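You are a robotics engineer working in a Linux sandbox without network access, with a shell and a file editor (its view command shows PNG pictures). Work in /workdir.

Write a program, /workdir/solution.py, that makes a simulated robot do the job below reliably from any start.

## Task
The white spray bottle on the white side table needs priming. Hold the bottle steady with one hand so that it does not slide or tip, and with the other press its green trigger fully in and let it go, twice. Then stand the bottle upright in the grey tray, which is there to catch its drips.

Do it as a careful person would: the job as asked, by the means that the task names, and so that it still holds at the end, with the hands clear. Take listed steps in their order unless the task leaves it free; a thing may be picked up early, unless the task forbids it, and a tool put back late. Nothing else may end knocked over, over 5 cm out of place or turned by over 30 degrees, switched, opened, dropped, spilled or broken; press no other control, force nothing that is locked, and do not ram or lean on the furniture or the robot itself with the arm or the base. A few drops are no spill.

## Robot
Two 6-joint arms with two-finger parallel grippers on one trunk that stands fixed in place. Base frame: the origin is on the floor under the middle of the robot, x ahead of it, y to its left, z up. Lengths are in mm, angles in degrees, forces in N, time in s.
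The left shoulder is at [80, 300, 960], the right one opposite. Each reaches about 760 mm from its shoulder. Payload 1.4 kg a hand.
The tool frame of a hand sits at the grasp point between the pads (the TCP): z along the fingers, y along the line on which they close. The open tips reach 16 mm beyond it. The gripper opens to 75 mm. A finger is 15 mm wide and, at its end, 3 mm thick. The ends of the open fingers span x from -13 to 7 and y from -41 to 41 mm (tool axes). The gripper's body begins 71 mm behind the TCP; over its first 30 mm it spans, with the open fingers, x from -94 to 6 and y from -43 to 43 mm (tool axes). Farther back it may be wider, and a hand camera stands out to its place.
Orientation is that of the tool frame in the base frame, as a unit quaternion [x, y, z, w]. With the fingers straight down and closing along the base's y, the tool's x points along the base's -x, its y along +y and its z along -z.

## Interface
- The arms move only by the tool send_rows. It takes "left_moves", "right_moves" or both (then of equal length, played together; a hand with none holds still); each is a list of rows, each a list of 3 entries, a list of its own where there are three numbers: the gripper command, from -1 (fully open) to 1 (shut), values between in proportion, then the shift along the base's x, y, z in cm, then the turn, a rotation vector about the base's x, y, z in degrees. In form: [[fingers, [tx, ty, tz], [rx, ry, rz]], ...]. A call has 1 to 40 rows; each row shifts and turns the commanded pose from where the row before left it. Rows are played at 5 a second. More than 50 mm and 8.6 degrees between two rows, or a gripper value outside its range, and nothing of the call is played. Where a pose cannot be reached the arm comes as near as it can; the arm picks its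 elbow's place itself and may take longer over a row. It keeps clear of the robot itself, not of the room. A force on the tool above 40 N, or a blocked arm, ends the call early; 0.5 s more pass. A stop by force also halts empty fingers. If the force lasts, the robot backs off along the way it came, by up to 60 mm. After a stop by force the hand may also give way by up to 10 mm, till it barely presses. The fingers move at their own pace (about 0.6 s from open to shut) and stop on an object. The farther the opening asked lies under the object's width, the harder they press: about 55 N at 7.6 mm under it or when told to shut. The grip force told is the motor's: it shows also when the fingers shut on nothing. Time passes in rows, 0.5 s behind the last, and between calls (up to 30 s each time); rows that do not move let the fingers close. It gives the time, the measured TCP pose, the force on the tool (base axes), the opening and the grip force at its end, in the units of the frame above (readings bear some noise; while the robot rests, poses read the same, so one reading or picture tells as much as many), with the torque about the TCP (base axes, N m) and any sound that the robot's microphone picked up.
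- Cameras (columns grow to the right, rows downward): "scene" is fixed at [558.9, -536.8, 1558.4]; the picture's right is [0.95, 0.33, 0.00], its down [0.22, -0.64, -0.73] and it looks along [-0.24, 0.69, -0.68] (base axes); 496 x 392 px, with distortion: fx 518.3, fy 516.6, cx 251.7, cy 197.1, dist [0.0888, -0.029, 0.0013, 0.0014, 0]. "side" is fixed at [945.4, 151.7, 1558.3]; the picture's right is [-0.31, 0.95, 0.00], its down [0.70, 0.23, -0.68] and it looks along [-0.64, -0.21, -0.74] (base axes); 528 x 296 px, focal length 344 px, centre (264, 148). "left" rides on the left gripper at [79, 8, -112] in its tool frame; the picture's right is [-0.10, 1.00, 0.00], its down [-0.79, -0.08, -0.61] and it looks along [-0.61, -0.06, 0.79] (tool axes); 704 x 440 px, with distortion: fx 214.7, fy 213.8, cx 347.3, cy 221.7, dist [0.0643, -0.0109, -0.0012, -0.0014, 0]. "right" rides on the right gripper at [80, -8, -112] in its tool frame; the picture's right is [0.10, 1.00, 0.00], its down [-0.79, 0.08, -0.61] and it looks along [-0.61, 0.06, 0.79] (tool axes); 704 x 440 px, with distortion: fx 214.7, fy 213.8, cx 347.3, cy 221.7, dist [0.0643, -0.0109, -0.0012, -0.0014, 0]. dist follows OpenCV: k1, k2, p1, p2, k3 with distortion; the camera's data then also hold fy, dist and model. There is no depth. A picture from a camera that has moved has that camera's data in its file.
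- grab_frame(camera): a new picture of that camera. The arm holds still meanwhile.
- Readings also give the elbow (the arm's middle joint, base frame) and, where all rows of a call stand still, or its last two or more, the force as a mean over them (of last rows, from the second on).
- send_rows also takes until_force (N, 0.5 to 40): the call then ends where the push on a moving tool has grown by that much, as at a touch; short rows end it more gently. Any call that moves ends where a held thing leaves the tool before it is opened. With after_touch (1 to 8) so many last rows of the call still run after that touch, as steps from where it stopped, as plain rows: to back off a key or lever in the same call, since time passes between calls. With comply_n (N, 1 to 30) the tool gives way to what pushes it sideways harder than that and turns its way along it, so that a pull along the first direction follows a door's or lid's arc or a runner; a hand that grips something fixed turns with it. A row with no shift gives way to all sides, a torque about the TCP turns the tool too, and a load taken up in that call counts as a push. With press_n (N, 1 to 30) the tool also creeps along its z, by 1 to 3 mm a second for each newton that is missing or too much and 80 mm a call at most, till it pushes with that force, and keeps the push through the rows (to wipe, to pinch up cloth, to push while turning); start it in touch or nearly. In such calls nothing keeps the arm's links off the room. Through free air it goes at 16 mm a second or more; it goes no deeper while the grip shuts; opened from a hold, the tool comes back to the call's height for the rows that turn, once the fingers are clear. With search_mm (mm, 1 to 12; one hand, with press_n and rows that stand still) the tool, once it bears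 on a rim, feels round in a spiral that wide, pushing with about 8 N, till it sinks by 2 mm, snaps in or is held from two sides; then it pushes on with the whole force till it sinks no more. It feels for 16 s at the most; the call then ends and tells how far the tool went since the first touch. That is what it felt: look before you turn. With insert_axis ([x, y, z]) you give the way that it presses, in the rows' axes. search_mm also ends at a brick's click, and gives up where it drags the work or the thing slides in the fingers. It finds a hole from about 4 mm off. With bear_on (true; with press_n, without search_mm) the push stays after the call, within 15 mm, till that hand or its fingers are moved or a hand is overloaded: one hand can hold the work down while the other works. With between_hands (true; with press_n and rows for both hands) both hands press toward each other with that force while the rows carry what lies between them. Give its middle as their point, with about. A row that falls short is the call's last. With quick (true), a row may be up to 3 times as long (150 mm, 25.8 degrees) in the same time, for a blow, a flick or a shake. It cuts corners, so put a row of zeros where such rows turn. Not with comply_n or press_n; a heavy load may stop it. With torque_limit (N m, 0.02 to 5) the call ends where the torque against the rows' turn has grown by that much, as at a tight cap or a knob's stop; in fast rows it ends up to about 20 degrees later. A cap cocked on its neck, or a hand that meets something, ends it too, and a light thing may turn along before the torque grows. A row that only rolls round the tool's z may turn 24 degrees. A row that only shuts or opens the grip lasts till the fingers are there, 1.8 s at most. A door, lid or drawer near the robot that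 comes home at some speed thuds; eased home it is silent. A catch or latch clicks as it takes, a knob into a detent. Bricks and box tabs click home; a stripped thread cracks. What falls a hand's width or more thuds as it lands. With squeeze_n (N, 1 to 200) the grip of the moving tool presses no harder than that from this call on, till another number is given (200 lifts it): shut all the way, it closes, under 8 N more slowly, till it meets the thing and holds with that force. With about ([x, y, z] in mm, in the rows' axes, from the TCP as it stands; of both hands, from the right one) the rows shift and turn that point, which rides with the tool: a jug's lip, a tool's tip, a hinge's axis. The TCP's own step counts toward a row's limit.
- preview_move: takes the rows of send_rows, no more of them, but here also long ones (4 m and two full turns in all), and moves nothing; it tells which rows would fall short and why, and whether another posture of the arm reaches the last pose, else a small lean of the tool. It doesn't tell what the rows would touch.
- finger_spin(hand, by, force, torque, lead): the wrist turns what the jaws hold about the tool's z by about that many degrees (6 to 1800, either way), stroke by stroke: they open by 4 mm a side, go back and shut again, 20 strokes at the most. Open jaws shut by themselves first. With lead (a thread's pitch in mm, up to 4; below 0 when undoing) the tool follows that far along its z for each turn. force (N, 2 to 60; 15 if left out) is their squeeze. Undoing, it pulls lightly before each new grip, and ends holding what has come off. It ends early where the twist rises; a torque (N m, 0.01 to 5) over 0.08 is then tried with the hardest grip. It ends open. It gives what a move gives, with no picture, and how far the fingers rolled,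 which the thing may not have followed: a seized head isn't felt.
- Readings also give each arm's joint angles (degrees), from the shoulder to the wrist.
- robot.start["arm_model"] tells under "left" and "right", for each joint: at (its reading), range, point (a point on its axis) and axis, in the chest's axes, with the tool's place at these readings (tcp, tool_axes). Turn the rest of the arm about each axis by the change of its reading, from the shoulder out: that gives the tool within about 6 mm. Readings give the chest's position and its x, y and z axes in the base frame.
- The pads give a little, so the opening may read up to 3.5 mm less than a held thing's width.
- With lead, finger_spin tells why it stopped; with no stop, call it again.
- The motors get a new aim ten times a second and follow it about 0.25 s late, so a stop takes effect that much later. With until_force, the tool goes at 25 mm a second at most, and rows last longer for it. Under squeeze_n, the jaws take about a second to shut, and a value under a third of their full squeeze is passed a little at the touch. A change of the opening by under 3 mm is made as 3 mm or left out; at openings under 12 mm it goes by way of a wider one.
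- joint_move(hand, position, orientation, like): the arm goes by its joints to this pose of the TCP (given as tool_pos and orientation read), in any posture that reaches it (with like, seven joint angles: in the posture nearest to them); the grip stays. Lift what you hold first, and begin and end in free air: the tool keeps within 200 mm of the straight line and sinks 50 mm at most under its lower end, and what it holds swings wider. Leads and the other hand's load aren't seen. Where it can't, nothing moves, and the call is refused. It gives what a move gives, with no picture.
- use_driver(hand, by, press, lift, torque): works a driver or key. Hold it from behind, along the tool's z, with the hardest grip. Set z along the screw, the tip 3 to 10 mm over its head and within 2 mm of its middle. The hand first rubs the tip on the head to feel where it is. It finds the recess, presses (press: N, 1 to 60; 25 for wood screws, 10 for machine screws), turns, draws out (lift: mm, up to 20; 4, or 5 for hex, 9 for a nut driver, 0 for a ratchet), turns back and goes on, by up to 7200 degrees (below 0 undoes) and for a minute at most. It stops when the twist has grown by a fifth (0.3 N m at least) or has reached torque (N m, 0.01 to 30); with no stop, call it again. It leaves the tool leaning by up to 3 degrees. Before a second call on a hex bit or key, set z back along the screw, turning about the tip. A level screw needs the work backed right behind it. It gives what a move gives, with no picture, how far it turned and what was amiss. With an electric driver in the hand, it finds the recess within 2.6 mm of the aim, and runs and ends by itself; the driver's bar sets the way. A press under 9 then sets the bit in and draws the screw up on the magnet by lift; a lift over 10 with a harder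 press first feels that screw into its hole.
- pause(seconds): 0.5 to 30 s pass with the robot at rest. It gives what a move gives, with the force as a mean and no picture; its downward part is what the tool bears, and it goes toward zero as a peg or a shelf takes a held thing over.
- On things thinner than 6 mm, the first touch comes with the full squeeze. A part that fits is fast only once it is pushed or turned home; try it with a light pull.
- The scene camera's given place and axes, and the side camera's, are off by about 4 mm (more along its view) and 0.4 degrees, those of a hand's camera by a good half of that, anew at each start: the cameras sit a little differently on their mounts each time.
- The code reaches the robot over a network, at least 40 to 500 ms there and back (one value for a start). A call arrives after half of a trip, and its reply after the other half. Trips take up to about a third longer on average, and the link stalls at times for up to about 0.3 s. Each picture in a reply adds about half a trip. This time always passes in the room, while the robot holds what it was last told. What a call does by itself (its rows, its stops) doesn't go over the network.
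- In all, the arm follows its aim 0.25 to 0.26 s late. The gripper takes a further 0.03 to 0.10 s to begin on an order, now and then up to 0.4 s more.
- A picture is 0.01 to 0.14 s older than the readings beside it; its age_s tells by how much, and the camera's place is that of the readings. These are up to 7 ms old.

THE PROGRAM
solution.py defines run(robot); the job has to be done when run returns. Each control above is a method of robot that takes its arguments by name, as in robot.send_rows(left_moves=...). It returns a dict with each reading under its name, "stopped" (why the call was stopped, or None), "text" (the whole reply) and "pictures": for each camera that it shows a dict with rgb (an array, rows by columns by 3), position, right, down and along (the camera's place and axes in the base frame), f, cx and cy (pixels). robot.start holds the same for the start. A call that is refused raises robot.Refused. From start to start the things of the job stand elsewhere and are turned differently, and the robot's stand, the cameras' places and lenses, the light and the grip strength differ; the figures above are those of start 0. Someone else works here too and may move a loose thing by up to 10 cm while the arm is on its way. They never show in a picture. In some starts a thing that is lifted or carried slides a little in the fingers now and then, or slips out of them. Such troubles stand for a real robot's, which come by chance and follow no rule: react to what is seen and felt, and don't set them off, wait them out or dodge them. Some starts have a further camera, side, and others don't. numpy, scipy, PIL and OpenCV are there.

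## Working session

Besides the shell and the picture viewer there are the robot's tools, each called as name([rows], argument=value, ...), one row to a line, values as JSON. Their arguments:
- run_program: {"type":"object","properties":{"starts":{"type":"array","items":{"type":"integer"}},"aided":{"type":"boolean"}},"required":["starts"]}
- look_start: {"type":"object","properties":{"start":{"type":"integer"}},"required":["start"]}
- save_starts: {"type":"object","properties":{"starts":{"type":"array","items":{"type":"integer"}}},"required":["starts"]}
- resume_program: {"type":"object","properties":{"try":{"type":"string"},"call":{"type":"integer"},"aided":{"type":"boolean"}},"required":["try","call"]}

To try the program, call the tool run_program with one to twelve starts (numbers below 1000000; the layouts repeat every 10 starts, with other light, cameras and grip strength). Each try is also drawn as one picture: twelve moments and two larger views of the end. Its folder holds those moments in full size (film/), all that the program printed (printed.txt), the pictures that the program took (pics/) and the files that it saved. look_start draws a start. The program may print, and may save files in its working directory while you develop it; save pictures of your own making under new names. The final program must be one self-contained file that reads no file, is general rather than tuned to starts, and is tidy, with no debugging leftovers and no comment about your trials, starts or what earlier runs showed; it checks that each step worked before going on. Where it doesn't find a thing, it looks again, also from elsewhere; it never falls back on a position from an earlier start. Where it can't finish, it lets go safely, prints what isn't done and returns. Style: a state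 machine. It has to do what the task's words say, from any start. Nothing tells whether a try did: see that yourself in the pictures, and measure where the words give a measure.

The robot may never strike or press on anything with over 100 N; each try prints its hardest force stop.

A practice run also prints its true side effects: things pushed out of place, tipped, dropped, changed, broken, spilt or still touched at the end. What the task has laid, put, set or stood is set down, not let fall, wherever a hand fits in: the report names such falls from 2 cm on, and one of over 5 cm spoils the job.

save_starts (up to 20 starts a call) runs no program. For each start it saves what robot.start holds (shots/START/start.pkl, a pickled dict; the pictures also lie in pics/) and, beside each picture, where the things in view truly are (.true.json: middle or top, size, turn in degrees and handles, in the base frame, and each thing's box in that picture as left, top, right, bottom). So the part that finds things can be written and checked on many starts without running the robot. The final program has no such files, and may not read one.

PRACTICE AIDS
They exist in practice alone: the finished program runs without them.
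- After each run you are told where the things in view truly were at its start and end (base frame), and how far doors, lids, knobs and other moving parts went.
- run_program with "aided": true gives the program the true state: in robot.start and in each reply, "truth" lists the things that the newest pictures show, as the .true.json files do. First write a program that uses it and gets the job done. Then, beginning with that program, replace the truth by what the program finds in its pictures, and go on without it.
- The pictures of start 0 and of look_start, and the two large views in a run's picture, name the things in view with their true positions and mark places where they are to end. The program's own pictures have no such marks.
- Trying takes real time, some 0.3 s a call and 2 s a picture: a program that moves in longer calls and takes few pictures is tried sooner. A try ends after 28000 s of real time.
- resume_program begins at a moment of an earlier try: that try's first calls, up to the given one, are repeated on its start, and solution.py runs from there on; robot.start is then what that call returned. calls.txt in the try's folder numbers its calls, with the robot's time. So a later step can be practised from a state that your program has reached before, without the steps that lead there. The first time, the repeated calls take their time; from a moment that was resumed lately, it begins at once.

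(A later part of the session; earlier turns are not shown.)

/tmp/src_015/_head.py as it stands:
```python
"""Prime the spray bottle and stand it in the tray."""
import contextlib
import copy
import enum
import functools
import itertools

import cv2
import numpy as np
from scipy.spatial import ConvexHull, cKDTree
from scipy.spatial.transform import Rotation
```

```bash
cd /workdir && for r in 023_start2 023_start3 018_start0 018_start6 019_start5 019_start9 019_start4 019_start8; do grep -m1 plan runs/$r/detail.txt; grep "reach_trigger\| press \|let_go" runs/$r/detail.txt | sed -E 's/ B .*\| true//; s/ +/ /g; s/^#[0-9]+ [0-9]+s//' | head -3| cut -c1-170; done; sed -n '/^#179 plan/,/^#258 plan/p' runs/023_start1/detail.txt | grep -v "sight\|close" | sed -E 's/ +/ /g' | cut -c1-190 | tail -18
```

```text
#8 plan right az0/p20/w56 az-100/p10/w30
 reach_trigger [ 539.7 -108.4 820. ] 11 t0 | r [-1.3 -0. 1.3] [ 0.1 -0. 0.2] w55.4 f51.5 | l [ 4.6 -0.1 1.9] [-0.1 0.2 -0.3] w75.0 f0.1
 press [ 539.7 -109.4 820. ] 11 t1 trig 20.0 | r [-1.7 -0.7 1.6] [ 0.3 -0.2 0.6] w55.4 f50.9 | l [ 8.8 -9.3 1.9] [ 1.3 0.7 -5.4] w39.1 f49.8
 let_go [ 539.7 -109.4 820. ] 11 t1 | r [-1.7 -0.5 1.7] [ 0.2 -0.2 0.5] w55.4 f51.2 | l [-2.1 -0.7 -0.7] [ 0.4 -0.4 -0.1] w75.0 f0.0
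#8 plan right az180/p30/w23 az90/p-0/w30
 reach_trigger [479.4 1.9 820. ] -126 t0 | r [ 2.2 5.3 -2.3] [-1. -0.1 -0.5] w23.9 f56.1 | l [-0.3 -0.3 1.9] [-0.2 0.1 0.1] w74.9 f0.0
 press [479.4 1.9 820. ] -126 t0 trig 20.0 | r [ 2. 5.8 -2.4] [-1.2 -0.1 -0.8] w23.9 f56.4 | l [1.2 6.8 0.9] [-0.7 0.2 3. ] w49.4 f54.3
 let_go [479.4 1.9 820. ] -126 t0 | r [ 1.9 5.7 -2.1] [-1.3 -0.1 -0.8] w23.9 f55.8 | l [ 1.1 -0.7 1.2] [0.1 0.3 0.3] w74.9 f0.0
#8 plan right az0/p20/w23 az-90/p-0/w30
 reach_trigger [ 417. -118.1 820. ] 29 t0 | r [-0.5 -0.3 2.2] [-0.2 -0.2 0.1] w23.9 f55.5 | l [0.6 0.6 1.3] [ 0.1 0.1 -0.1] w74.9 f0.0
 press [ 417. -117.1 820. ] 29 t0 trig 20.0 | r [-0.6 -0.1 2.2] [-0.2 -0.3 0.1] w23.9 f55.3 | l [ 1.2 -1.6 1.2] [ 0.3 0.2 -0.7] w51.5 f55.5
 let_go [ 416. -117.1 820. ] 29 t0 | r [-0.6 0.5 2.1] [-0.4 -0.3 -0.1] w23.9 f55.2 | l [ 1.8 -0.2 1.6] [0.9 0.3 0. ] w74.6 f0.1
#8 plan right az180/p30/w23 az90/p-0/w30
 reach_trigger [420.7 -92.5 820. ] -139 t0 | r [ 2.3 -0.8 1.6] [-0.8 -0. -0.4] w23.8 f58.2 | l [ 0.9 1.3 -0.2] [-0.8 -0.1 0.1] w74.9 f0.1
 press [420.7 -92.5 820. ] -139 t0 trig 20.0 | r [ 2.2 -0.6 1.7] [-0.9 -0.1 -0.5] w23.8 f58.0 | l [1.4 5.2 0.4] [-1.3 0.4 0.8] w51.8 f58.2
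 let_go [421.7 -91.5 820. ] -139 t0 | r [ 1.8 -1.2 1.7] [-0.8 -0.1 -0.4] w23.8 f58.0 | l [ 0.9 -5.3 0.9] [-1.2 -0.1 -0. ] w74.9 f0.0
#8 plan right az180/p30/w23 az90/p-0/w30
 reach_trigger [447.4 -96.2 820. ] -128 t0 | r [ 1.7 -2.7 1. ] [ 0.4 -0.2 0.5] w23.8 f53.1 | l [-0.2 1.5 0.3] [-0.6 0.2 -0.2] w74.9 f0.0
 press [446.4 -96.2 820. ] -128 t0 trig 20.0 | r [ 1.7 -2.3 1. ] [ 0.1 -0.3 0.2] w23.8 f52.7 | l [0.4 3.3 0.7] [-1.1 0.2 0.5] w51.8 f52.8
 let_go [447.4 -95.2 820. ] -128 t0 | r [ 1.7 -2.3 1.3] [ 0.1 -0.2 0.2] w23.8 f52.4 | l [-0.8 -3.6 1.2] [-0.2 0.1 0.4] w74.9 f0.0
#8 plan right az180/p30/w23 az90/p-0/w30
 reach_trigger [479.3 -39.6 820. ] -169 t0 | r [-1.6 -6.6 0.7] [ 1.4 -0. 0.6] w24.0 f56.8 | l [ 2.6 -1.1 0.4] [0.4 0.3 0. ] w75.2 f0.0
 press [478.2 -38.5 820. ] -168 t0 trig 20.0 | r [-1.3 -5.6 -0.4] [ 1.1 -0. 0.3] w24.0 f57.6 | l [ 1.3 4.6 -0.7] [-0.8 -0. 0.8] w52.0 f56.6
 let_go [481.3 -40.6 820. ] -169 t0 | r [-1.9 -7.7 1.2] [ 1.5 -0.1 0.6] w24.0 f57.0 | l [ 1.1 -4. -2.3] [-0.1 0.6 0.1] w74.8 f0.0
#8 plan left az0/p30/w56 az100/p20/w30
 reach_trigger [417. -93. 820.] -27 t0 | l [ 1.2 -4. 1.2] [-1.4 0.1 -1. ] w56.2 f54.4 | r [ 1.1 -1.2 1. ] [-1.7 0.2 -0.9] w75.0 f0.0
 press [416. -93. 820.] -27 t0 trig 20.0 | l [ 1.3 -3.9 1.1] [-1.5 0.1 -1.1] w56.2 f54.2 | r [2.1 4.9 1.9] [-3. -0.2 1. ] w51.0 f53.7
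 let_go [416. -93. 820.] -27 t0 | l [ 1.2 -3.7 1. ] [-1.7 -0. -1.2] w56.2 f54.4 | r [ 1.2 -1.7 1.9] [-0.3 -0. 0.3] w75.0 f0.0
#8 plan left az0/p30/w56 az100/p20/w30
 reach_trigger [412.9 -43.2 820. ] -21 t0 | l [ 2.1 -1.9 -0.7] [-0.6 0. -0.5] w55.9 f58.5 | r [ 0.8 -0.9 0.3] [0.4 0. 0.1] w74.9 f0.0
 press [411.9 -44.2 820. ] -21 t0 trig 20.0 | l [ 2. -2.1 -0.8] [-0.4 0.1 -0.2] w55.9 f57.7 | r [ 1.4 5.1 -0.1] [-1. 0. 1.3] w51.1 f58.4
 let_go [411.9 -44.2 820. ] -21 t0 | l [ 2.1 -1.7 -0.9] [-0.4 0.1 -0.2] w55.9 f58.5 | r [ 0.2 -1.6 -0. ] [0.2 0.5 0.7] w74.9 f0.1
#214 381s carry B [448.8 -56.5 884.5] -8 t9.2 | true [411.7 -87.8 821. ] -6 t4 | r [-3.3 -0.6 1.6] [-0.4 -0.8 0.5] w27.8 f31.9
#218 381s watch tray [435.5 217.6] 89 F[-0.2, 0.2, -0.9] B [423.9 -45.7 845.1] -1 t1.7 | true [411.7 -87.8 821. ] -6 t4 | r [-39.6 -27.7 -8.8] [ 4.2 -6.8 7.8] w27.8 f31.9
#218 381s take_aim B [423.9 -45.7 845.1] -1 t1.7 | true [411.7 -87.8 821. ] -6 t4 | r [-39.6 -27.7 -8.8] [ 4.2 -6.8 7.8] w27.8 f31.9
#219 386s bring [428.8 -35.3 838. ] B [429.7 -71.9 842.4] 0 t4.3 | true [419.7 -80.8 820. ] -6 t1 | r [-39.6 -27.7 -8.8] [ 4.2 -6.8 7.8] w24.3 f52.7
#222 389s bring [433.4 -18.5 838. ] B [443.8 -23.4 845. ] 6 t1.9 | true [431.7 -41. 821. ] -1 t4 | r [-39.6 -27.7 -8.8] [ 4.2 -6.8 7.8] w24.0 f53.2
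#224 390s bring [437.6 -2. 838. ] B [445. 9.5 846.6] 11 t2.3 | true [433.7 -14.2 821. ] 4 t7 | r [-39.6 -27.7 -8.8] [ 4.2 -6.8 7.8] w24.0 f53.0
#226 392s bring [441.6 15.8 838. ] B [446.3 14.8 845.6] 14 t1.2 | true [436.7 -6.2 821. ] 6 t6 | r [-39.6 -27.7 -8.8] [ 4.2 -6.8 7.8] w24.0 f52.3
#228 393s bring [445.1 33.1 838. ] B [451. 33.8 845.7] 19 t1.4 | true [440.7 13.6 822. ] 11 t6 | r [-39.6 -27.7 -8.8] [ 4.2 -6.8 7.8] w24.0 f53.6
#230 394s bring [448. 50. 838.] B [456.2 49.4 845.6] 22 t1.3 | true [445.8 28.4 822. ] 14 t6 | r [-39.6 -27.7 -8.8] [ 4.2 -6.8 7.8] w24.0 f53.5
#232 396s bring [450.6 67.9 838. ] B [458.6 64. 845.5] 27 t1.8 | true [447.8 43.3 822. ] 19 t6 | r [-39.6 -27.7 -8.8] [ 4.2 -6.8 7.8] w24.0 f52.6
CARRY: the bottle has slipped from the right hand
#240 401s watch tray [435.9 219.7] 89 F[-2.6, -2.9, -3.8] B [423.7 66.9 821.6] 28 t4.5 | true [433.9 62. 822. ] 25 t6 | r [-62.8 -0.4 -1.6] [ 1.3 -2.3 5.4] w25.0 f53.0
#240 401s recover B [423.7 66.9 821.6] 28 t4.5 | true [433.9 62. 822. ] 25 t6 | r [-62.8 -0.4 -1.6] [ 1.3 -2.3 5.4] w25.0 f53.0
LIFT: the right arm stopped (stopped (right hand): the held thing left the tool; the commanded pose is now the measured one)
#248 414s recover B [423.7 66.9 821.6] 28 t4.5 | true [428.9 84.1 820. ] 24 t0 | r [-135.8 8. -25. ] [ 1.1 -13.7 5.1] w0.0 f38.9
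#253 428s withdraw B [423.7 66.9 821.6] 28 t4.5 | true [428.9 83.1 820. ] 24 t0
#258 432s survey B [428.8 82.9 819.9] 24 t0.0 | true [428.9 83.1 820. ] 24 t0
#258 plan right az0/p10/w30 (array([436.8, 219.4, 823.1]), 89)
```

View /workdir/runs/023_start1/film.png

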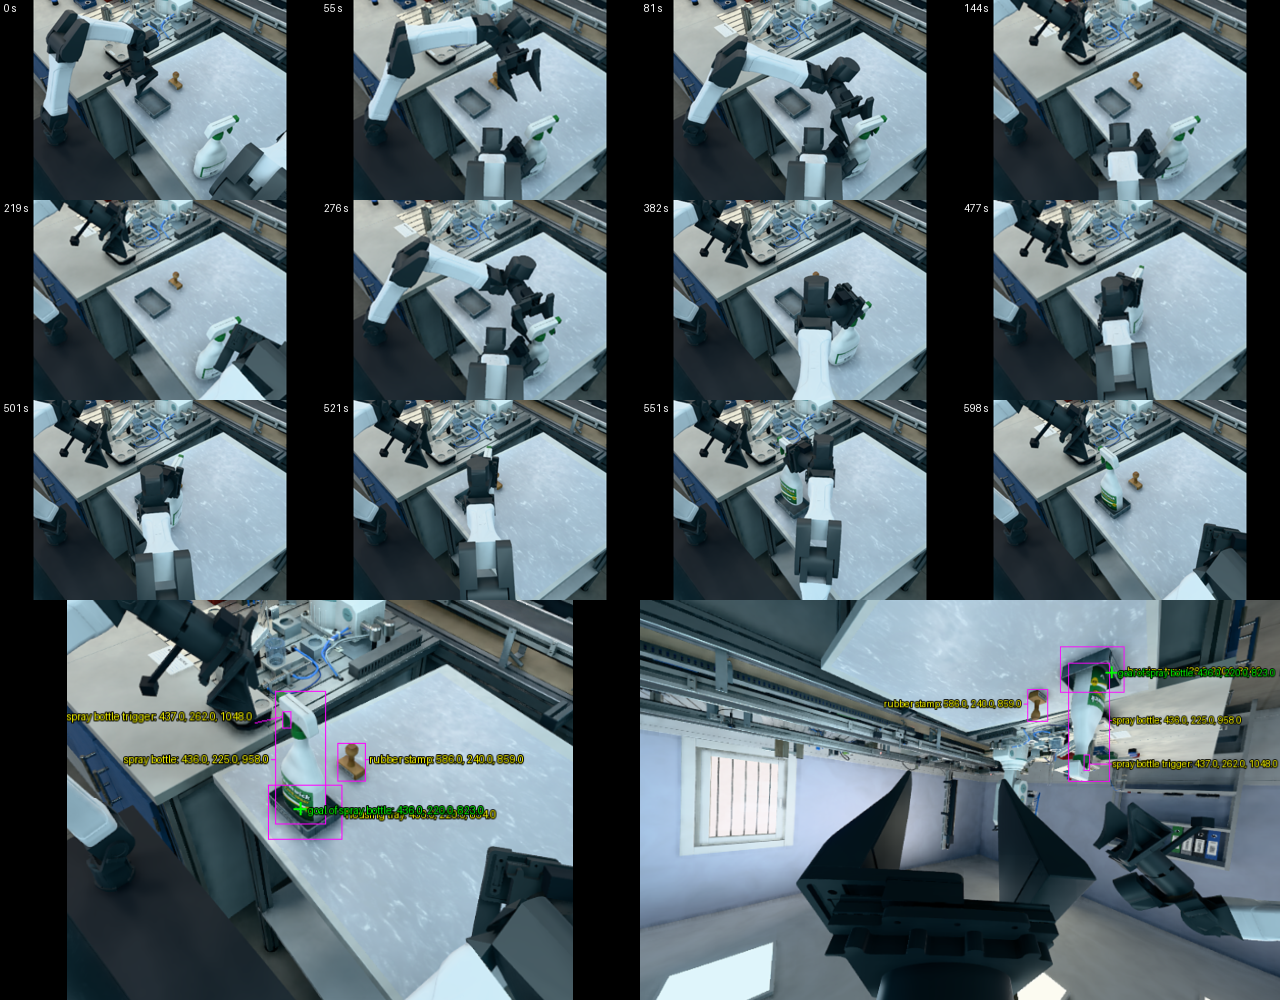

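```bash
cd /workdir && ls && ls src dev && wc -l src/* && cat src/_head.py src/a_geom.py src/b_arm.py src/c_shapes.py
```

```text
dev
k0.py
m2.py
mont.py
pics
runs
shots
solution.py
src
start0
summ.py
dev:
base.py
c1.py
cam.py
e1.py
e2.py
e3.py
e4.py
e5.py
e6.py
e7.py
e8.py
e9.py
ed.py
exp_common.py
f1.py
f2.py
f3.py
f4.py
fingerfit.py
fingerfit2.py
g1.py
g2.py
g3.py
kin.py
mk.sh
mkx.sh
mv.py
o1.py
o2.py
p1.py
p2.py
p3.py
probe.py
q1.py
q2.py
q3.py
q4.py
q5.py
r1.py
resume.py
s1.py
s1.sh
s2.py
shape.json
shapefit.py
t1.py
t2.py
t3.py
t4.py
t5.py
t6.py
t7.py
t8.py
v1.py
v2.py
v3.py
v4.py
v5.py
x1.py
x2.py
x20.py

src:
_head.py
a_geom.py
b_arm.py
c_shapes.py
d_vision.py
e_find.py
f_rig.py
g_plan.py
h_job.py
   13 src/_head.py
   74 src/a_geom.py
   65 src/b_arm.py
  139 src/c_shapes.py
  248 src/d_vision.py
  203 src/e_find.py
  179 src/f_rig.py
  215 src/g_plan.py
  402 src/h_job.py
 1538 total
"""Prime the spray bottle and stand it in the tray."""
import collections
import contextlib
import copy
import enum
import functools
import itertools

import cv2
import numpy as np
from scipy.spatial import ConvexHull, cKDTree
from scipy.spatial.transform import Rotation

# ---------------------------------------------------------------- geometry

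UP = np.array([0.0, 0.0, 1.0])
norm = np.linalg.norm


def rot(vector):
    """Rotation matrix of a rotation vector in degrees."""
    return cv2.Rodrigues(np.radians(np.asarray(vector, float)))[0]


def rotvec(R):
    return np.degrees(Rotation.from_matrix(R).as_rotvec())


def rx(angle):
    return rot([angle, 0, 0])


def ry(angle):
    return rot([0, angle, 0])


def rz(angle):
    return rot([0, 0, angle])


def pose(R=None, p=(0, 0, 0)):
    T = np.eye(4)
    if R is not None:
        T[:3, :3] = R
    T[:3, 3] = p
    return T


def inv(T):
    return pose(T[:3, :3].T, -T[:3, :3].T @ T[:3, 3])


def apply(T, points):
    return np.asarray(points, float) @ T[:3, :3].T + T[:3, 3]


def shifted(T, by):
    return pose(T[:3, :3], T[:3, 3] + by)


def twist(x, pivot):
    """The rigid motion that shifts by x[:3] and turns by x[3:] about pivot."""
    R = rot(x[3:])
    return pose(R, pivot + x[:3] - R @ pivot)


def wrap(angle, period=360.0):
    return (angle + period / 2) % period - period / 2


def yaw_of(T):
    return np.degrees(np.arctan2(T[1, 0], T[0, 0]))


def tilt_of(T):
    return np.degrees(np.arccos(np.clip(T[2, 2], -1, 1)))


def aim(azimuth, pitch, roll=0.0):
    """Tool orientation: fingers toward azimuth, pitch below level, camera underneath."""
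    return rz(azimuth) @ ry(90 + pitch) @ rz(roll)


def box(xs, ys, zs):
    return np.array(list(itertools.product(xs, ys, zs)), float)


# ---------------------------------------------------------------- the arms

HANDS = ("left", "right")
ARM_BASE = {"left": np.array([60.0, 300.0, 960.0]), "right": np.array([60.0, -300.0, 960.0])}
SHOULDER, UPPER_ARM, FOREARM = (20, 0, 0), (0, 0, 264), (-60, 0, 245)
WRIST, WRIST_TO_TCP = (0, 0, 74), (44, 0, 166.3)
JOINT_LOW = np.array([-148.0, -88.0, 24.0, -88.0, -88.0, -118.0])
JOINT_HIGH = np.array([148.0, 118.0, 175.0, 88.0, 88.0, 118.0])
FULL_OPENING = 75.0


def other(hand):
    return HANDS[1 - HANDS.index(hand)]


def link_frames(hand, q):
    """Frames of the upper arm, forearm, wrist link and tool at joint angles q."""
    upper = pose(rz(q[0]), ARM_BASE[hand]) @ pose(ry(q[1]), SHOULDER)
    fore = upper @ pose(ry(q[2]), UPPER_ARM)
    wrist = fore @ pose(ry(q[3]), FOREARM)
    return upper, fore, wrist, wrist @ pose(rx(q[4]) @ rz(q[5]), WRIST) @ pose(p=WRIST_TO_TCP)


def joints_for(hand, T):
    """Elbow-up joint angles for a tool pose, or None where it is out of reach."""
    w = apply(T, -np.array(WRIST_TO_TCP)) - ARM_BASE[hand]
    swing = np.degrees(np.arctan2(w[1], w[0]))
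    M = rz(-swing) @ T[:3, :3]
    lean = (np.arctan2(M[0, 2], M[2, 2]) + 1) % (2 * np.pi) - 1
    out = np.hypot(w[0], w[1]) - SHOULDER[0] - WRIST[2] * np.sin(lean)
    up = w[2] - WRIST[2] * np.cos(lean)
    a, b = norm(UPPER_ARM), norm(FOREARM)
    cosine = (out ** 2 + up ** 2 - a ** 2 - b ** 2) / (2 * a * b)
    if abs(cosine) >= 1:
        return None
    bend = np.arccos(cosine)
    shoulder = np.arctan2(out, up) - np.arctan2(b * np.sin(bend), a + b * np.cos(bend))
    elbow = bend - np.arctan2(FOREARM[0], FOREARM[2])
    return np.r_[swing, np.degrees([shoulder, elbow, lean - shoulder - elbow,
                                    np.arcsin(np.clip(-M[1, 2], -1, 1)),
                                    np.arctan2(M[1, 0], M[1, 1])])]


def joint_room(hand, *poses):
    """Degrees left to the nearest joint limit over these tool poses; below 0 is out of reach."""
    room = np.inf
    for T in poses:
        q = joints_for(hand, T)
        if q is None:
            return -90.0
        room = min(room, (q - JOINT_LOW).min(), (JOINT_HIGH - q).min())
    return room


def read_tool(readings, hand):
    return pose(Rotation.from_quat(readings[hand + "_orientation"]).as_matrix(),
                readings[hand + "_tool_pos"])


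def read_joints(readings, hand):
    q = np.delete(np.array(readings[hand + "_joint angles"], float), 2) - [0, 0, 0, 0, 90, 0]
    side = 1 if hand == "left" else -1
    return q * [-side, 1, 1, 1, -side, -side]


# ---------------------------------------------------------------- shapes

WHITE, GREEN, DARK = 1, 2, 3
TABLE_TOP = 820.0

# The bottle's frame: origin under its middle, x toward the nozzle, z up.
# Sections of its body: height, half length, half width, squareness.
BOTTLE_SECTIONS = [(0, 47, 24, 2.6), (6, 52.5, 28, 2.6), (100, 53, 29, 2.6), (114, 49.6, 27.1, 2.6),
                   (129, 42, 22.9, 2.5), (145, 33.5, 20.4, 2.4), (161, 24.9, 20.8, 2.2),
                   (180, 15.3, 15.3, 2), (190.5, 13.7, 13.7, 2), (210, 13.7, 13.7, 2)]
# Collar and stem: radius, bottom, top.
BOTTLE_ROUNDS = [(16.2, 210, 228.3), (10.9, 228.3, 240)]
# Flat parts: colour, half width, outline in x and z.
BOTTLE_SLABS = [
    (WHITE, 11.3, [(-16.9, 238.2), (43.7, 248.5), (43.7, 269.5), (-19.8, 269.5), (-31.4, 262.4)]),
    (WHITE, 11.3, [(-16.9, 238.2), (-31.4, 262.4), (-39.5, 232.4), (-33.7, 227.7)]),
    (GREEN, 7.2, [(43.7, 254), (57.5, 254), (57.5, 268.7), (43.7, 268.7)])]
TRIGGER_SLABS = [(GREEN, 6.1, [(31.1, 247), (40.1, 248), (46.5, 222.7), (39.6, 222.7)]),
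                 (GREEN, 6.1, [(38.5, 203), (43.7, 203), (46.5, 222.7), (39.6, 222.7)])]
TRIGGER_PIVOT, TRIGGER_TRAVEL = np.array([35.5, 0.0, 248.0]), 20.0
# Labels, both framed in green: side, half length, top.
BOTTLE_LABELS = [(1, 49, 101.4), (-1, 45.2, 88.5)]
TRAY_OUTSIDE, TRAY_INSIDE, TRAY_HEIGHT, TRAY_FLOOR = (67.5, 47.5), (63.5, 43.5), 28.0, 3.0
# Sections of a finger in the tool frame: z, x from, x to, thickness.
FINGER_SECTIONS = [(16, -3.2, 7, 1.5), (0, -19.3, 7, 3.5), (-14, -27.8, 7, 5.6), (-40, -44.7, 7, 15.9),
                   (-57, -93, 7, 22), (-70, -93, 7, 22)]


def oval(z, a, b, squareness=2.0, count=32):
    t = np.linspace(0, 2 * np.pi, count, endpoint=False)
    r = (abs(np.cos(t)) ** squareness + abs(np.sin(t)) ** squareness) ** (-1 / squareness)
    return np.stack([a * r * np.cos(t), b * r * np.sin(t), np.full(count, float(z))], 1)


BOTTLE_BASE = oval(*BOTTLE_SECTIONS[1])


def rod(radius, bottom, top, count=32):
    return np.r_[oval(bottom, radius, radius, count=count), oval(top, radius, radius, count=count)]


def slab(half_width, outline):
    return np.array([(x, y, z) for x, z in outline for y in (-half_width, half_width)], float)


def skin(pieces, spacing):
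    """Points spread over the surfaces of convex pieces."""
    points = []
    for corners in pieces:
        for a, b, c in corners[ConvexHull(corners).simplices]:
            n = int(max(norm(b - a), norm(c - b), norm(a - c)) / spacing) + 1
            u, v = np.triu_indices(n + 1)
            points.append(a + np.outer(u / n, b - a) + np.outer(1 - v / n, c - a))
    points = np.concatenate(points)
    return points[np.unique(np.round(points / (0.7 * spacing)), axis=0, return_index=True)[1]]


def label_borders(side, half, top):
    """Stretches of a label's border: start, end, surface normal, direction away from the label."""
    _, a, b, n = BOTTLE_SECTIONS[2]
    x = np.linspace(-half, half, 13)
    rim = np.stack([x, side * b * (1 - abs(x / a) ** n) ** (1 / n), np.full(13, top)], 1)
    normals = np.sign(rim) * abs(rim / [a, b, 1]) ** (n - 1) / [a, b, np.inf]
    normals /= norm(normals, axis=1)[:, None]
    return ([(rim[k], rim[k + 1], (normals[k] + normals[k + 1]) / 2, UP) for k in range(12)]
            + [(rim[k], rim[k] * [1, 1, 0], normals[k], np.cross(normals[k], UP) * side * np.sign(x[k]))
               for k in (0, 12)])


class Shape:
    """Convex pieces with a colour each, and the labels on them."""

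    def __init__(self, pieces, labels=(), seen_above=-np.inf, share=0.55):
        self.pieces = pieces          # (corners, colour)
        self.labels = labels
        self.borders = [border for label in labels for border in label_borders(*label)]
        self.seen_above = seen_above  # the outline below this z isn't used
        self.share = share            # of the outline that a picture has to confirm

    def skin(self):
        return skin([corners for corners, _ in self.pieces], 3.0)

    def tree(self):
        return cKDTree(self.skin)


def trigger_pose(angle):
    return twist(np.array([0, 0, 0, 0, angle, 0.0]), TRIGGER_PIVOT)


@functools.cache
def bottle_shape(trigger=0.0):
    rings = [oval(*section) for section in BOTTLE_SECTIONS]
    pieces = [(np.r_[low, high], WHITE) for low, high in zip(rings, rings[1:])]
    pieces += [(rod(*size), GREEN) for size in BOTTLE_ROUNDS]
    pieces += [(slab(*size), colour) for colour, *size in BOTTLE_SLABS]
    pieces += [(apply(trigger_pose(trigger), slab(*size)), colour) for colour, *size in TRIGGER_SLABS]
    return Shape(pieces, BOTTLE_LABELS, seen_above=TRAY_HEIGHT + 4)


@functools.cache
def tray_shape():
    middles = box(*[(6 - half, half - 6) for half in TRAY_OUTSIDE], [0])
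    corner = np.r_[oval(0.5, 3.7, 3.7, count=12), oval(TRAY_HEIGHT - 0.5, 4.9, 4.9, count=12)]
    return Shape([(np.concatenate([corner + middle for middle in middles]), DARK)], share=0.72)


def finger_pieces(opening):
    return [np.concatenate([box((x0, x1), side * (opening / 2 + np.array([0, thick])), [z])
                            for z, x0, x1, thick in sections])
            for side in (-1, 1) for sections in zip(FINGER_SECTIONS, FINGER_SECTIONS[1:])]


PALM_PIECES = [box((-94, 7), (-43, 43), (-88, -69)),           # slides of the fingers
               box((-94, -70), (-16, 16), (-106, -88)),
               rod(30, -196, -88, 12) + (-44, 0, 0),           # motor
               box((-15, 75), (-13, 13), (-124, -112)),        # camera stalk
               box((72, 101), (-21, 21), (-135, -106))]        # camera
LINK_PIECES = [[box((-42, 42), (-42, 42), (-35, 300))],
               [box((-98, -20), (-40, 40), (-40, 280)), box((-40, 40), (-45, 45), (-40, 40))],
               [box((-38, 38), (-40, 40), (-35, 45)), box((-105, -30), (-32, 32), (20, 106))]]
PALM_SKIN = skin(PALM_PIECES, 12.0)
LINK_SKINS = [skin(pieces, 24.0) for pieces in LINK_PIECES]


@functools.cache
def hand_skin(opening):
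    fingers = np.reshape(finger_pieces(opening), (2, -1, 3))  # each touches as its convex hull
    return np.r_[skin(fingers, 5.0), PALM_SKIN]


def arm_skin(hand, q, opening):
    *links, tool = link_frames(hand, q)
    return np.concatenate([apply(tool, hand_skin(round(opening)))]
                          + [apply(T, points) for T, points in zip(links, LINK_SKINS)])
```

```bash
cd /workdir && cat src/f_rig.py src/g_plan.py
```

```text
# ---------------------------------------------------------------- moving

JOINT_STIFFNESS = np.array([80.0, 80.0, 80.0, 10.0, 10.0, 10.0])  # N m / rad
JOINT_DOUBT = np.array([1.0, 1.0, 1.0, 3.0, 3.0, 3.0])
SIGHTING_DOUBT = np.array([6.0, 6.0, 6.0, 0.7, 0.7, 0.7])
BOTTLE_WEIGHT = 7.3
BOTTLE_MASS_CENTRE = np.array([0.0, 0.0, 85.0])


class Setback(Exception):
    """A step didn't work."""


def between(A, B, mm, degrees=None):
    """Poses on the straight way from A to B, both included, at most so far apart."""
    shift, turn = B[:3, 3] - A[:3, 3], rotvec(B[:3, :3] @ A[:3, :3].T)
    count = int(max(norm(shift) / mm, norm(turn) / (degrees or min(7.0, mm / 3)))) + 1
    return [pose(rot(turn * t) @ A[:3, :3], A[:3, 3] + shift * t) for t in np.linspace(0, 1, count + 1)]


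def refined(poses, mm, degrees=None):
    return poses[:1] + [T for A, B in zip(poses, poses[1:]) for T in between(A, B, mm, degrees)[1:]]


def within(A, B, mm, degrees):
    return norm(A[:3, 3] - B[:3, 3]) < mm and norm(rotvec(A[:3, :3] @ B[:3, :3].T)) < degrees


def backed(T, by):
    return T @ pose(p=(0, 0, -by))


def laden(hand, T, centre):
    """The pose to command so that the soft arm rests at T with the bottle's weight at centre (tool frame)."""
    q = joints_for(hand, T)
    if q is None:
        raise Setback(f"the {hand} arm doesn't reach that far")
    heights = np.array([apply(link_frames(hand, q + 0.1 * nudge)[3], centre)[2]
                        for nudge in np.r_[np.zeros((1, 6)), np.eye(6)]])
    levers = (heights[1:] - heights[0]) / np.radians(0.1) / 1000
    return link_frames(hand, q + np.degrees(BOTTLE_WEIGHT * levers / JOINT_STIFFNESS))[3]


class Misreading:
    """How a tool's true pose departs from its reading: errors of the joints, and a rest in the tool's frame."""

    def __init__(self, hand):
        self.hand, self.errors, self.rest = hand, np.zeros(6), np.eye(4)

    def bent(self, T, errors):
        q = joints_for(self.hand, T)
        return T if q is None else link_frames(self.hand, q + errors)[3]

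    def true(self, read):
        return self.bent(read, self.errors) @ self.rest

    def read(self, true):
        return self.bent(true @ inv(self.rest), -self.errors)

    def learn(self, read, true):
        slopes = np.array([departure(self.bent(read, nudge), read, read[:3, 3]) / SIGHTING_DOUBT for nudge in np.eye(6)])
        miss = departure(true, read, read[:3, 3]) / SIGHTING_DOUBT
        self.errors = np.linalg.solve(slopes @ slopes.T + np.diag(JOINT_DOUBT ** -2), slopes @ miss)
        self.rest = inv(self.bent(read, self.errors)) @ true


class Rig:
    """The robot, with what is known of where its hands and cameras truly are."""

    def __init__(self, robot):
        self.robot, self.readings = robot, robot.start
        self.fixed_cameras = {name: np.array(picture["position"])
                              for name, picture in robot.start["pictures"].items() if name not in HANDS}
        self.camera_error = {}
        self.misreading = {hand: Misreading(hand) for hand in HANDS}
        self.opening = dict.fromkeys(HANDS, FULL_OPENING)
        self.command = {}  # of a hand that bears the bottle

    def read(self, hand):
        return read_tool(self.readings, hand)

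    def tool(self, hand):
        return self.misreading[hand].true(self.read(hand))

    def width(self, hand):
        return self.readings[hand + "_grip_width"]

    def holds(self, hand):
        return self.width(hand) > 15 and self.readings[hand + "_finger_force"] > 15

    def skin(self, hand):
        q = joints_for(hand, self.tool(hand))
        return arm_skin(hand, read_joints(self.readings, hand) if q is None else q, self.width(hand))

    def take(self, hand, readings):
        self.readings = readings
        if readings["stopped"]:
            raise Setback(f"the {hand} arm stopped ({readings['stopped']})")

    def send(self, hand, poses, rest=0):
        """Move an unladen hand by the steps between these poses."""
        poses = refined(poses, 45, 8)
        fingers = 1 - 2 * self.opening[hand] / FULL_OPENING
        rows = [[fingers, ((B[:3, 3] - A[:3, 3]) / 10).tolist(), rotvec(B[:3, :3] @ A[:3, :3].T).tolist()]
                for A, B in zip(poses, poses[1:])] + [[fingers, [0, 0, 0], [0, 0, 0]]] * rest
        for i in range(0, len(rows), 40):
            self.take(hand, self.robot.send_rows(**{hand + "_moves": rows[i:i + 40]}))

    def follow(self, hand, path):
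        """Lead an unladen hand from where it is along true poses."""
        self.send(hand, [self.read(hand)] + [self.misreading[hand].read(T) for T in path[1:]])

    def line(self, hand, T, mm):
        self.follow(hand, between(self.tool(hand), T, mm))

    def settle(self, hand, T, mm):
        """Go straight to T, and make up for what the soft arm falls short by."""
        for _ in range(4):
            if not within(self.tool(hand), T, 2.0, 2.0):
                self.line(hand, T, mm)
        if not within(self.tool(hand), T, 8, 6):
            raise Setback(f"the {hand} hand doesn't get to its place")

    def pause(self):
        self.readings = self.robot.pause(seconds=1.5)

    def grip(self, hand, opening):
        self.opening[hand] = opening
        self.send(hand, [self.read(hand)], rest=5)

    # Under the bottle's weight the arm hangs so far below its command that rows count it as
    # blocked. So a laden hand goes by short joint moves, each checked against the expected sag.

    def hop(self, hand, command, expected):
        q = joints_for(hand, command)
        if q is None:
            raise Setback(f"the {hand} arm doesn't reach that far")
        command = self.command[hand] = link_frames(hand, np.clip(q, JOINT_LOW, JOINT_HIGH))[3]
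        self.take(hand, self.robot.joint_move(hand=hand, position=command[:3, 3].tolist(),
                                              orientation=Rotation.from_matrix(command[:3, :3]).as_quat().tolist(),
                                              like=self.readings[hand + "_joint angles"]))
        if not self.holds(hand):
            raise Setback(f"the bottle has slipped from the {hand} hand")
        if not within(self.read(hand), expected, 45, 12):
            raise Setback(f"the {hand} arm doesn't follow")

    def bear(self, hand, centre):
        """Take up the bottle's weight, which acts at centre; with None, hand it over to what it stands on."""
        T = self.read(hand)
        for command in between(self.command.get(hand, T), T if centre is None else laden(hand, T, centre), 18)[1:]:
            self.hop(hand, command, T)
        if centre is None:
            del self.command[hand]

    def convey(self, hand, path, centre):
        """Lead a laden hand from where it is along true poses."""
        trim = inv(laden(hand, self.read(hand), centre)) @ self.command[hand]
        for T in map(self.misreading[hand].read, path[1:]):
            self.hop(hand, laden(hand, T, centre) @ trim, T)

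    def look(self, cameras, point):
        views = []
        for name in cameras:
            view = View(name, self.robot.grab_frame(camera=name)["pictures"][name], self.readings)
            if name in HANDS:
                view.error = self.tool(name) @ inv(view.tool)
            elif name in self.camera_error:
                view.error, view.doubt = self.camera_error[name], FITTED_DOUBT
            view.hide_robot(point, {hand: self.tool(hand) for hand in HANDS})
            views.append(view)
        return views

    def learn(self, views):
        """Take from fitted views how far the hands and cameras are off their readings."""
        for view in views:
            if view.name in HANDS:
                self.misreading[view.name].learn(view.tool, view.error @ view.tool)
            else:
                self.camera_error[view.name] = view.error
# ---------------------------------------------------------------- planning

LOOKOUTS = [{"left": pose(aim(-40, 42), (340, 230, 1160)), "right": pose(aim(35, 36), (330, -290, 1150))},
            {"left": pose(aim(-15, 48), (330, 150, 1150)), "right": pose(aim(15, 48), (330, -150, 1150))},
            {"left": pose(aim(-28, 28), (340, 360, 1160)), "right": pose(aim(28, 28), (340, -360, 1160))}]
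OVER_TABLE, OVER_RIM = 18.0, 41.0  # heights at which the bottle is carried
WORK_HALF_WIDTH = 430.0  # farther to the side, the arms stay high
STAND_EDGE, STAND_MARGIN = (130.0, 816.0), 28.0  # x and z of the upper front edge of the robot's stand
STAMP_SKIN = skin([rod(50, 0, 85, 12)], 12.0)


class Grasp:
    """A tool pose in the bottle's frame, with the fingers' opening and the width that they close on."""

    def __init__(self, azimuth, pitch, target, short, opening, width=30, best_ease=9.0, roll=0.0):
        self.T = pose(aim(azimuth, pitch, roll), np.array(target, float) - short * rz(azimuth)[:, 0])
        self.opening, self.width, self.best_ease = opening, width, best_ease

    def ease(self):
        """By how much the open hand may be off on its way in without touching the bottle."""
        points = np.concatenate([apply(backed(self.T, by), hand_skin(self.opening)) for by in (0, 2, 12, 24)])
        return min(bottle_shape().tree.query(points, distance_upper_bound=10)[0].min() - 0.5, self.best_ease)


SIDES = (1, -1)
# On the body from behind, or on the head from either end.
HOLDS = ([Grasp(0, pitch, (0, 0, 117 - 2 * pitch), 22, 75, 56) for pitch in (15, 20, 25, 30)]
         + [Grasp(azimuth, pitch, (10, 0, 260), 0, 66, 23, 5.0) for azimuth in (0, 180) for pitch in (20, 30, 45)])
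# From the side, one finger before the trigger and the other behind the collar.
TRIGGER_PINCHES = [Grasp(side * azimuth, pitch, (x, 0, z), short, 75, best_ease=ease, roll=side * roll)
                   for side in SIDES for azimuth, pitch, roll, x, z, short, ease in (
                       (85, 0, -7, 16.3, 197.2, 9.3, 3.6), (90, 5, -4, 15.7, 196, 8.5, 3.8),
                       (90, -8, 0, 15.3, 197.5, 7, 5.4), (90, 0, -2, 15.5, 195.5, 7, 4.3),
                       (90, 10, -6, 16, 196.5, 10, 3.2), (100, -8, 1.5, 14.5, 195, 0, 6.5),
                       (100, 0, 2, 14.5, 193.6, 3, 6.3), (100, 10, 1.4, 14.7, 191.4, 5.4, 5.3),
                       (110, -8, 4.5, 13.1, 193, -1, 7.0), (110, 0, 6, 12.2, 192.9, 1, 7.0),
                       (110, 10, 10.7, 9.2, 189.1, 4, 6.0), (110, 20, 9.2, 11.9, 190.1, 7, 3.6))]
# On the collar, in line with the head: should the bottle slip, the hand springs up past the head.
IN_LINE_GRASPS = ([Grasp(0, pitch, (0, 0, 202), 2, 66) for pitch in (-8, 0, 10, 20, 30)]
                  + [Grasp(180, pitch, (0, 0, 204), 4 + 0.4 * pitch, 66, best_ease=7.0) for pitch in (0, 8)])
# On the neck from the side, for where no hand gets in line.
SIDE_GRASPS = [Grasp(side * azimuth, pitch, (0, 0, 190), 6, opening, best_ease=6.5) for side in SIDES
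               for azimuth, pitch, opening in ((90, 0, 50), (100, 0, 46), (100, 10, 46))]


def standoff(hand, T):
    """A pose from which to look before going in to T, and the joints' room on that way."""
    low = T[2, 3] < TABLE_TOP + 150
    options = [shifted(backed(T, back), (up + 25 * low) * UP) for back, up in ((135, 20), (110, 50), (85, 85))]
    rooms = [joint_room(hand, option) for option in options]
    k = np.argmax(np.minimum(rooms, 10))
    return options[k], min(rooms[k] + 4, joint_room(hand, T, backed(T, 75)))


def worth(grasp, room):
    """How good a way of taking the bottle is; above 0 where it can be done."""
    if room <= 6 or grasp.ease < 2.5:
        return 0.0
    return min(grasp.ease, 7, (room - 6) / 2.5) + 0.1 * grasp.ease + min(room, 30) / 30


class Obstacles:
    """The table top, the robot's stand and the surfaces of what else an arm has to keep clear of."""

    def __init__(self, *skins):
        self.tree = cKDTree(np.concatenate(skins))

    def clearance(self, points):
        heights = points[:, 2] - TABLE_TOP - 110 * (abs(points[:, 1]) > WORK_HALF_WIDTH)
        from_stand = norm(np.maximum(points[:, ::2] - STAND_EDGE, 0), axis=1) - STAND_MARGIN
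        return min(self.tree.query(points, distance_upper_bound=60)[0].min(), heights.min(), from_stand.min(), 60)

    def of_arm(self, hand, T, opening):
        q = joints_for(hand, T)
        return -1.0 if q is None else self.clearance(arm_skin(hand, q, opening))

    def admit(self, hand, T, opening):
        """Whether a hand has room to go in to T and out again."""
        return all(self.of_arm(hand, stage, opening) > 10 for stage in (T, backed(T, 40), backed(T, 75))) \
            and self.of_arm(hand, standoff(hand, T)[0], opening) > 25


def joint_line(hand, q0, q1, mm):
    """Joint angles on the straight way between two postures, the hand about so far apart."""
    count = int(np.abs(q1 - q0) @ np.radians([450, 450, 400, 250, 200, 120]) / mm) + 1
    return list(np.linspace(q0, q1, count + 1))


def route(hand, start, goal, opening, obstacles):
    """Tool poses on a free way between two poses, or None."""
    def clearance(q):
        return obstacles.clearance(arm_skin(hand, q, opening))

    def free(qa, qb):
        line = joint_line(hand, qa, qb, 45)
        return all(clearance(line[k]) >= margin for k in rng.permutation(len(line)))

    q0, q1, rng = joints_for(hand, start), joints_for(hand, goal), np.random.default_rng(0)
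    if q0 is None or q1 is None:
        return None
    margin = min(40, clearance(q0) - 3, clearance(q1) - 3)
    detours = rng.normal(0, [12, 20, 20, 20, 20, 15], (150, 6))
    for detour in [np.zeros(6)] + sorted(detours, key=norm):
        via = np.clip((q0 + q1) / 2 + detour, JOINT_LOW + 5, JOINT_HIGH - 5)
        if clearance(via) >= margin and free(q0, via) and free(via, q1):
            return [link_frames(hand, q)[3]
                    for q in joint_line(hand, q0, via, 40) + joint_line(hand, via, q1, 40)[1:]]
    return None


@functools.cache
def gap_between(hold, pinch):
    return cKDTree(apply(hold.T, hand_skin(hold.width))).query(
        apply(pinch.T, hand_skin(75)), distance_upper_bound=30)[0].min()


def priming_ways(B, failures):
    """(worth, holder, hold, pinch) for a bottle standing at B, the best first."""
    def rated(hand, grasps):
        worths = [worth(grasp, standoff(hand, B @ grasp.T)[1]) for grasp in grasps]
        return [(value * 0.7 ** failures.get((hand, grasp), 0), grasp) for value, grasp in zip(worths, grasps) if value > 0]

    ways = [(min(a, b, gap_between(hold, pinch) - 8) + 0.3 * (a + b), holder, hold, pinch) for holder in HANDS
            for (a, hold), (b, pinch) in itertools.product(rated(holder, HOLDS),
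                                                           rated(other(holder), TRIGGER_PINCHES))
            if gap_between(hold, pinch) > 10]
    return sorted(ways, key=lambda way: -way[0])


def carrying_cost(hand, grasp, B):
    """How hard it is for this hand to lift the bottle from B or to set it down there."""
    T = B @ grasp.T
    lifted = shifted(T, OVER_RIM * UP)
    if not worth(grasp, joint_room(hand, T, lifted)):
        return np.inf
    command = laden(hand, lifted, apply(inv(grasp.T), BOTTLE_MASS_CENTRE))
    value = worth(grasp, min(standoff(hand, T)[1], joint_room(hand, command) + 2))
    return 1 / value + (0.2 if grasp in IN_LINE_GRASPS else 1.2) if value else np.inf


def tray_poses(tray):
    """Ways to stand the bottle in the tray, and what each costs for being askew."""
    turns = list(itertools.product((0, 180), (0, 7, -7, 14, -14, 18, -18, 22, -22)))
    return ([tray @ pose(rz(half + askew), TRAY_FLOOR * UP) for half, askew in turns],
            np.array([(askew / 40) ** 2 for _, askew in turns]))


def first_moves(B, stops, goals, goal_costs, failures):
    """(carrier, grasp, where to set down) for getting from B to a goal, the best first.

    The way may lead over one or two of the stops, where the bottle is taken anew."""
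    def costs(poses):
        return np.reshape([carrying_cost(*carrier, T) for T in poses for carrier in carriers], (-1, len(carriers)))

    carriers = list(itertools.product(HANDS, IN_LINE_GRASPS + SIDE_GRASPS))
    at_stops, at_goals = costs(stops), costs(goals) + goal_costs[:, None]
    onward = (at_stops + at_goals.min(0)).min(1)
    onward = np.minimum(onward, (at_stops + (at_stops + onward[:, None]).min(0, initial=np.inf)).min(1))
    effort = np.array([norm(departure(stop, B, B[:3, 3]) / np.repeat([3000, 1200], 3)) for stop in stops])
    here = costs([B]) + [0.08 * failures[carrier] for carrier in carriers]
    totals = here + np.r_[at_goals, at_stops + (onward + effort)[:, None]]
    best = zip(*np.unravel_index(np.argsort(totals, axis=None)[:300], totals.shape))
    return [(*carriers[k], (goals + stops)[i]) for i, k in best if totals[i, k] < np.inf]


def upright(B, height):
    """The bottle's pose, set upright about its collar and brought to this height above the table."""
    return pose(rz(yaw_of(B)), (*apply(B, COLLAR)[:2], TABLE_TOP + height))


def base_margin(B, tray):
    """How far the bottle's base lies within the tray's walls; below 0 by as much as it sticks out."""
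    return (TRAY_INSIDE - abs(apply(inv(tray) @ B, BOTTLE_BASE)[:, :2])).min()


def in_tray(B, tray):
    return base_margin(B, tray) > -5


def borne(B, tray):
    """The bottle's pose as it is carried over B's place: low, but above the rim near the tray."""
    beyond = np.maximum(abs(apply(inv(tray) @ upright(B, 0), BOTTLE_BASE)[:, :2]) - TRAY_OUTSIDE, 0)
    return upright(B, OVER_RIM if norm(beyond, axis=1).min() < 30 else OVER_TABLE)


def carry_path(hand, in_hand, start, goal, tray):
    """Poses of the upright bottle from above start to above goal, or None where the arm can't follow."""
    ends = [joints_for(hand, borne(B, tray) @ inv(in_hand)) for B in (start, goal)]
    if any(q is None for q in ends):
        return None
    fine = [borne(link_frames(hand, q)[3] @ in_hand, tray) for q in joint_line(hand, *ends, 6)]
    path = fine[:1]
    for B in fine:
        if B is fine[-1] or not within(B, path[-1], 17, 5):
            path.append(B)
    tools, centre = [B @ inv(in_hand) for B in path], apply(in_hand, BOTTLE_MASS_CENTRE)
    if joint_room(hand, *tools) < 0 or joint_room(hand, *[laden(hand, T, centre) for T in tools]) < -2:
        return None
    return path


def vantages(hand, point, in_the_way, other_eye):
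    """Poses from which a hand's camera sees what stands at point well, the best first."""
    target, options = point + 100 * UP, []
    other_sight = (target - other_eye) / norm(target - other_eye)
    for azimuth, pitch, distance in itertools.product(range(-90, 91, 15), (38, 50, 62), (330, 400, 480)):
        sight = aim(azimuth, pitch - 11)[:, 2]
        eye = target - distance * sight
        T = pose(aim(azimuth, pitch), eye) @ pose(p=(-80, 0, 112))
        if joint_room(hand, T) > 8:
            rays = np.concatenate([np.linspace(eye, point + height * UP, 12) for height in (20, 120)])
            unblocked = min(in_the_way.query(rays)[0].min(), 70)
            options.append((unblocked - distance / 8 - abs(pitch - 48) / 2 - 80 * max(sight @ other_sight - 0.6, 0), T))
    return [T for _, T in sorted(options, key=lambda option: -option[0])]
```

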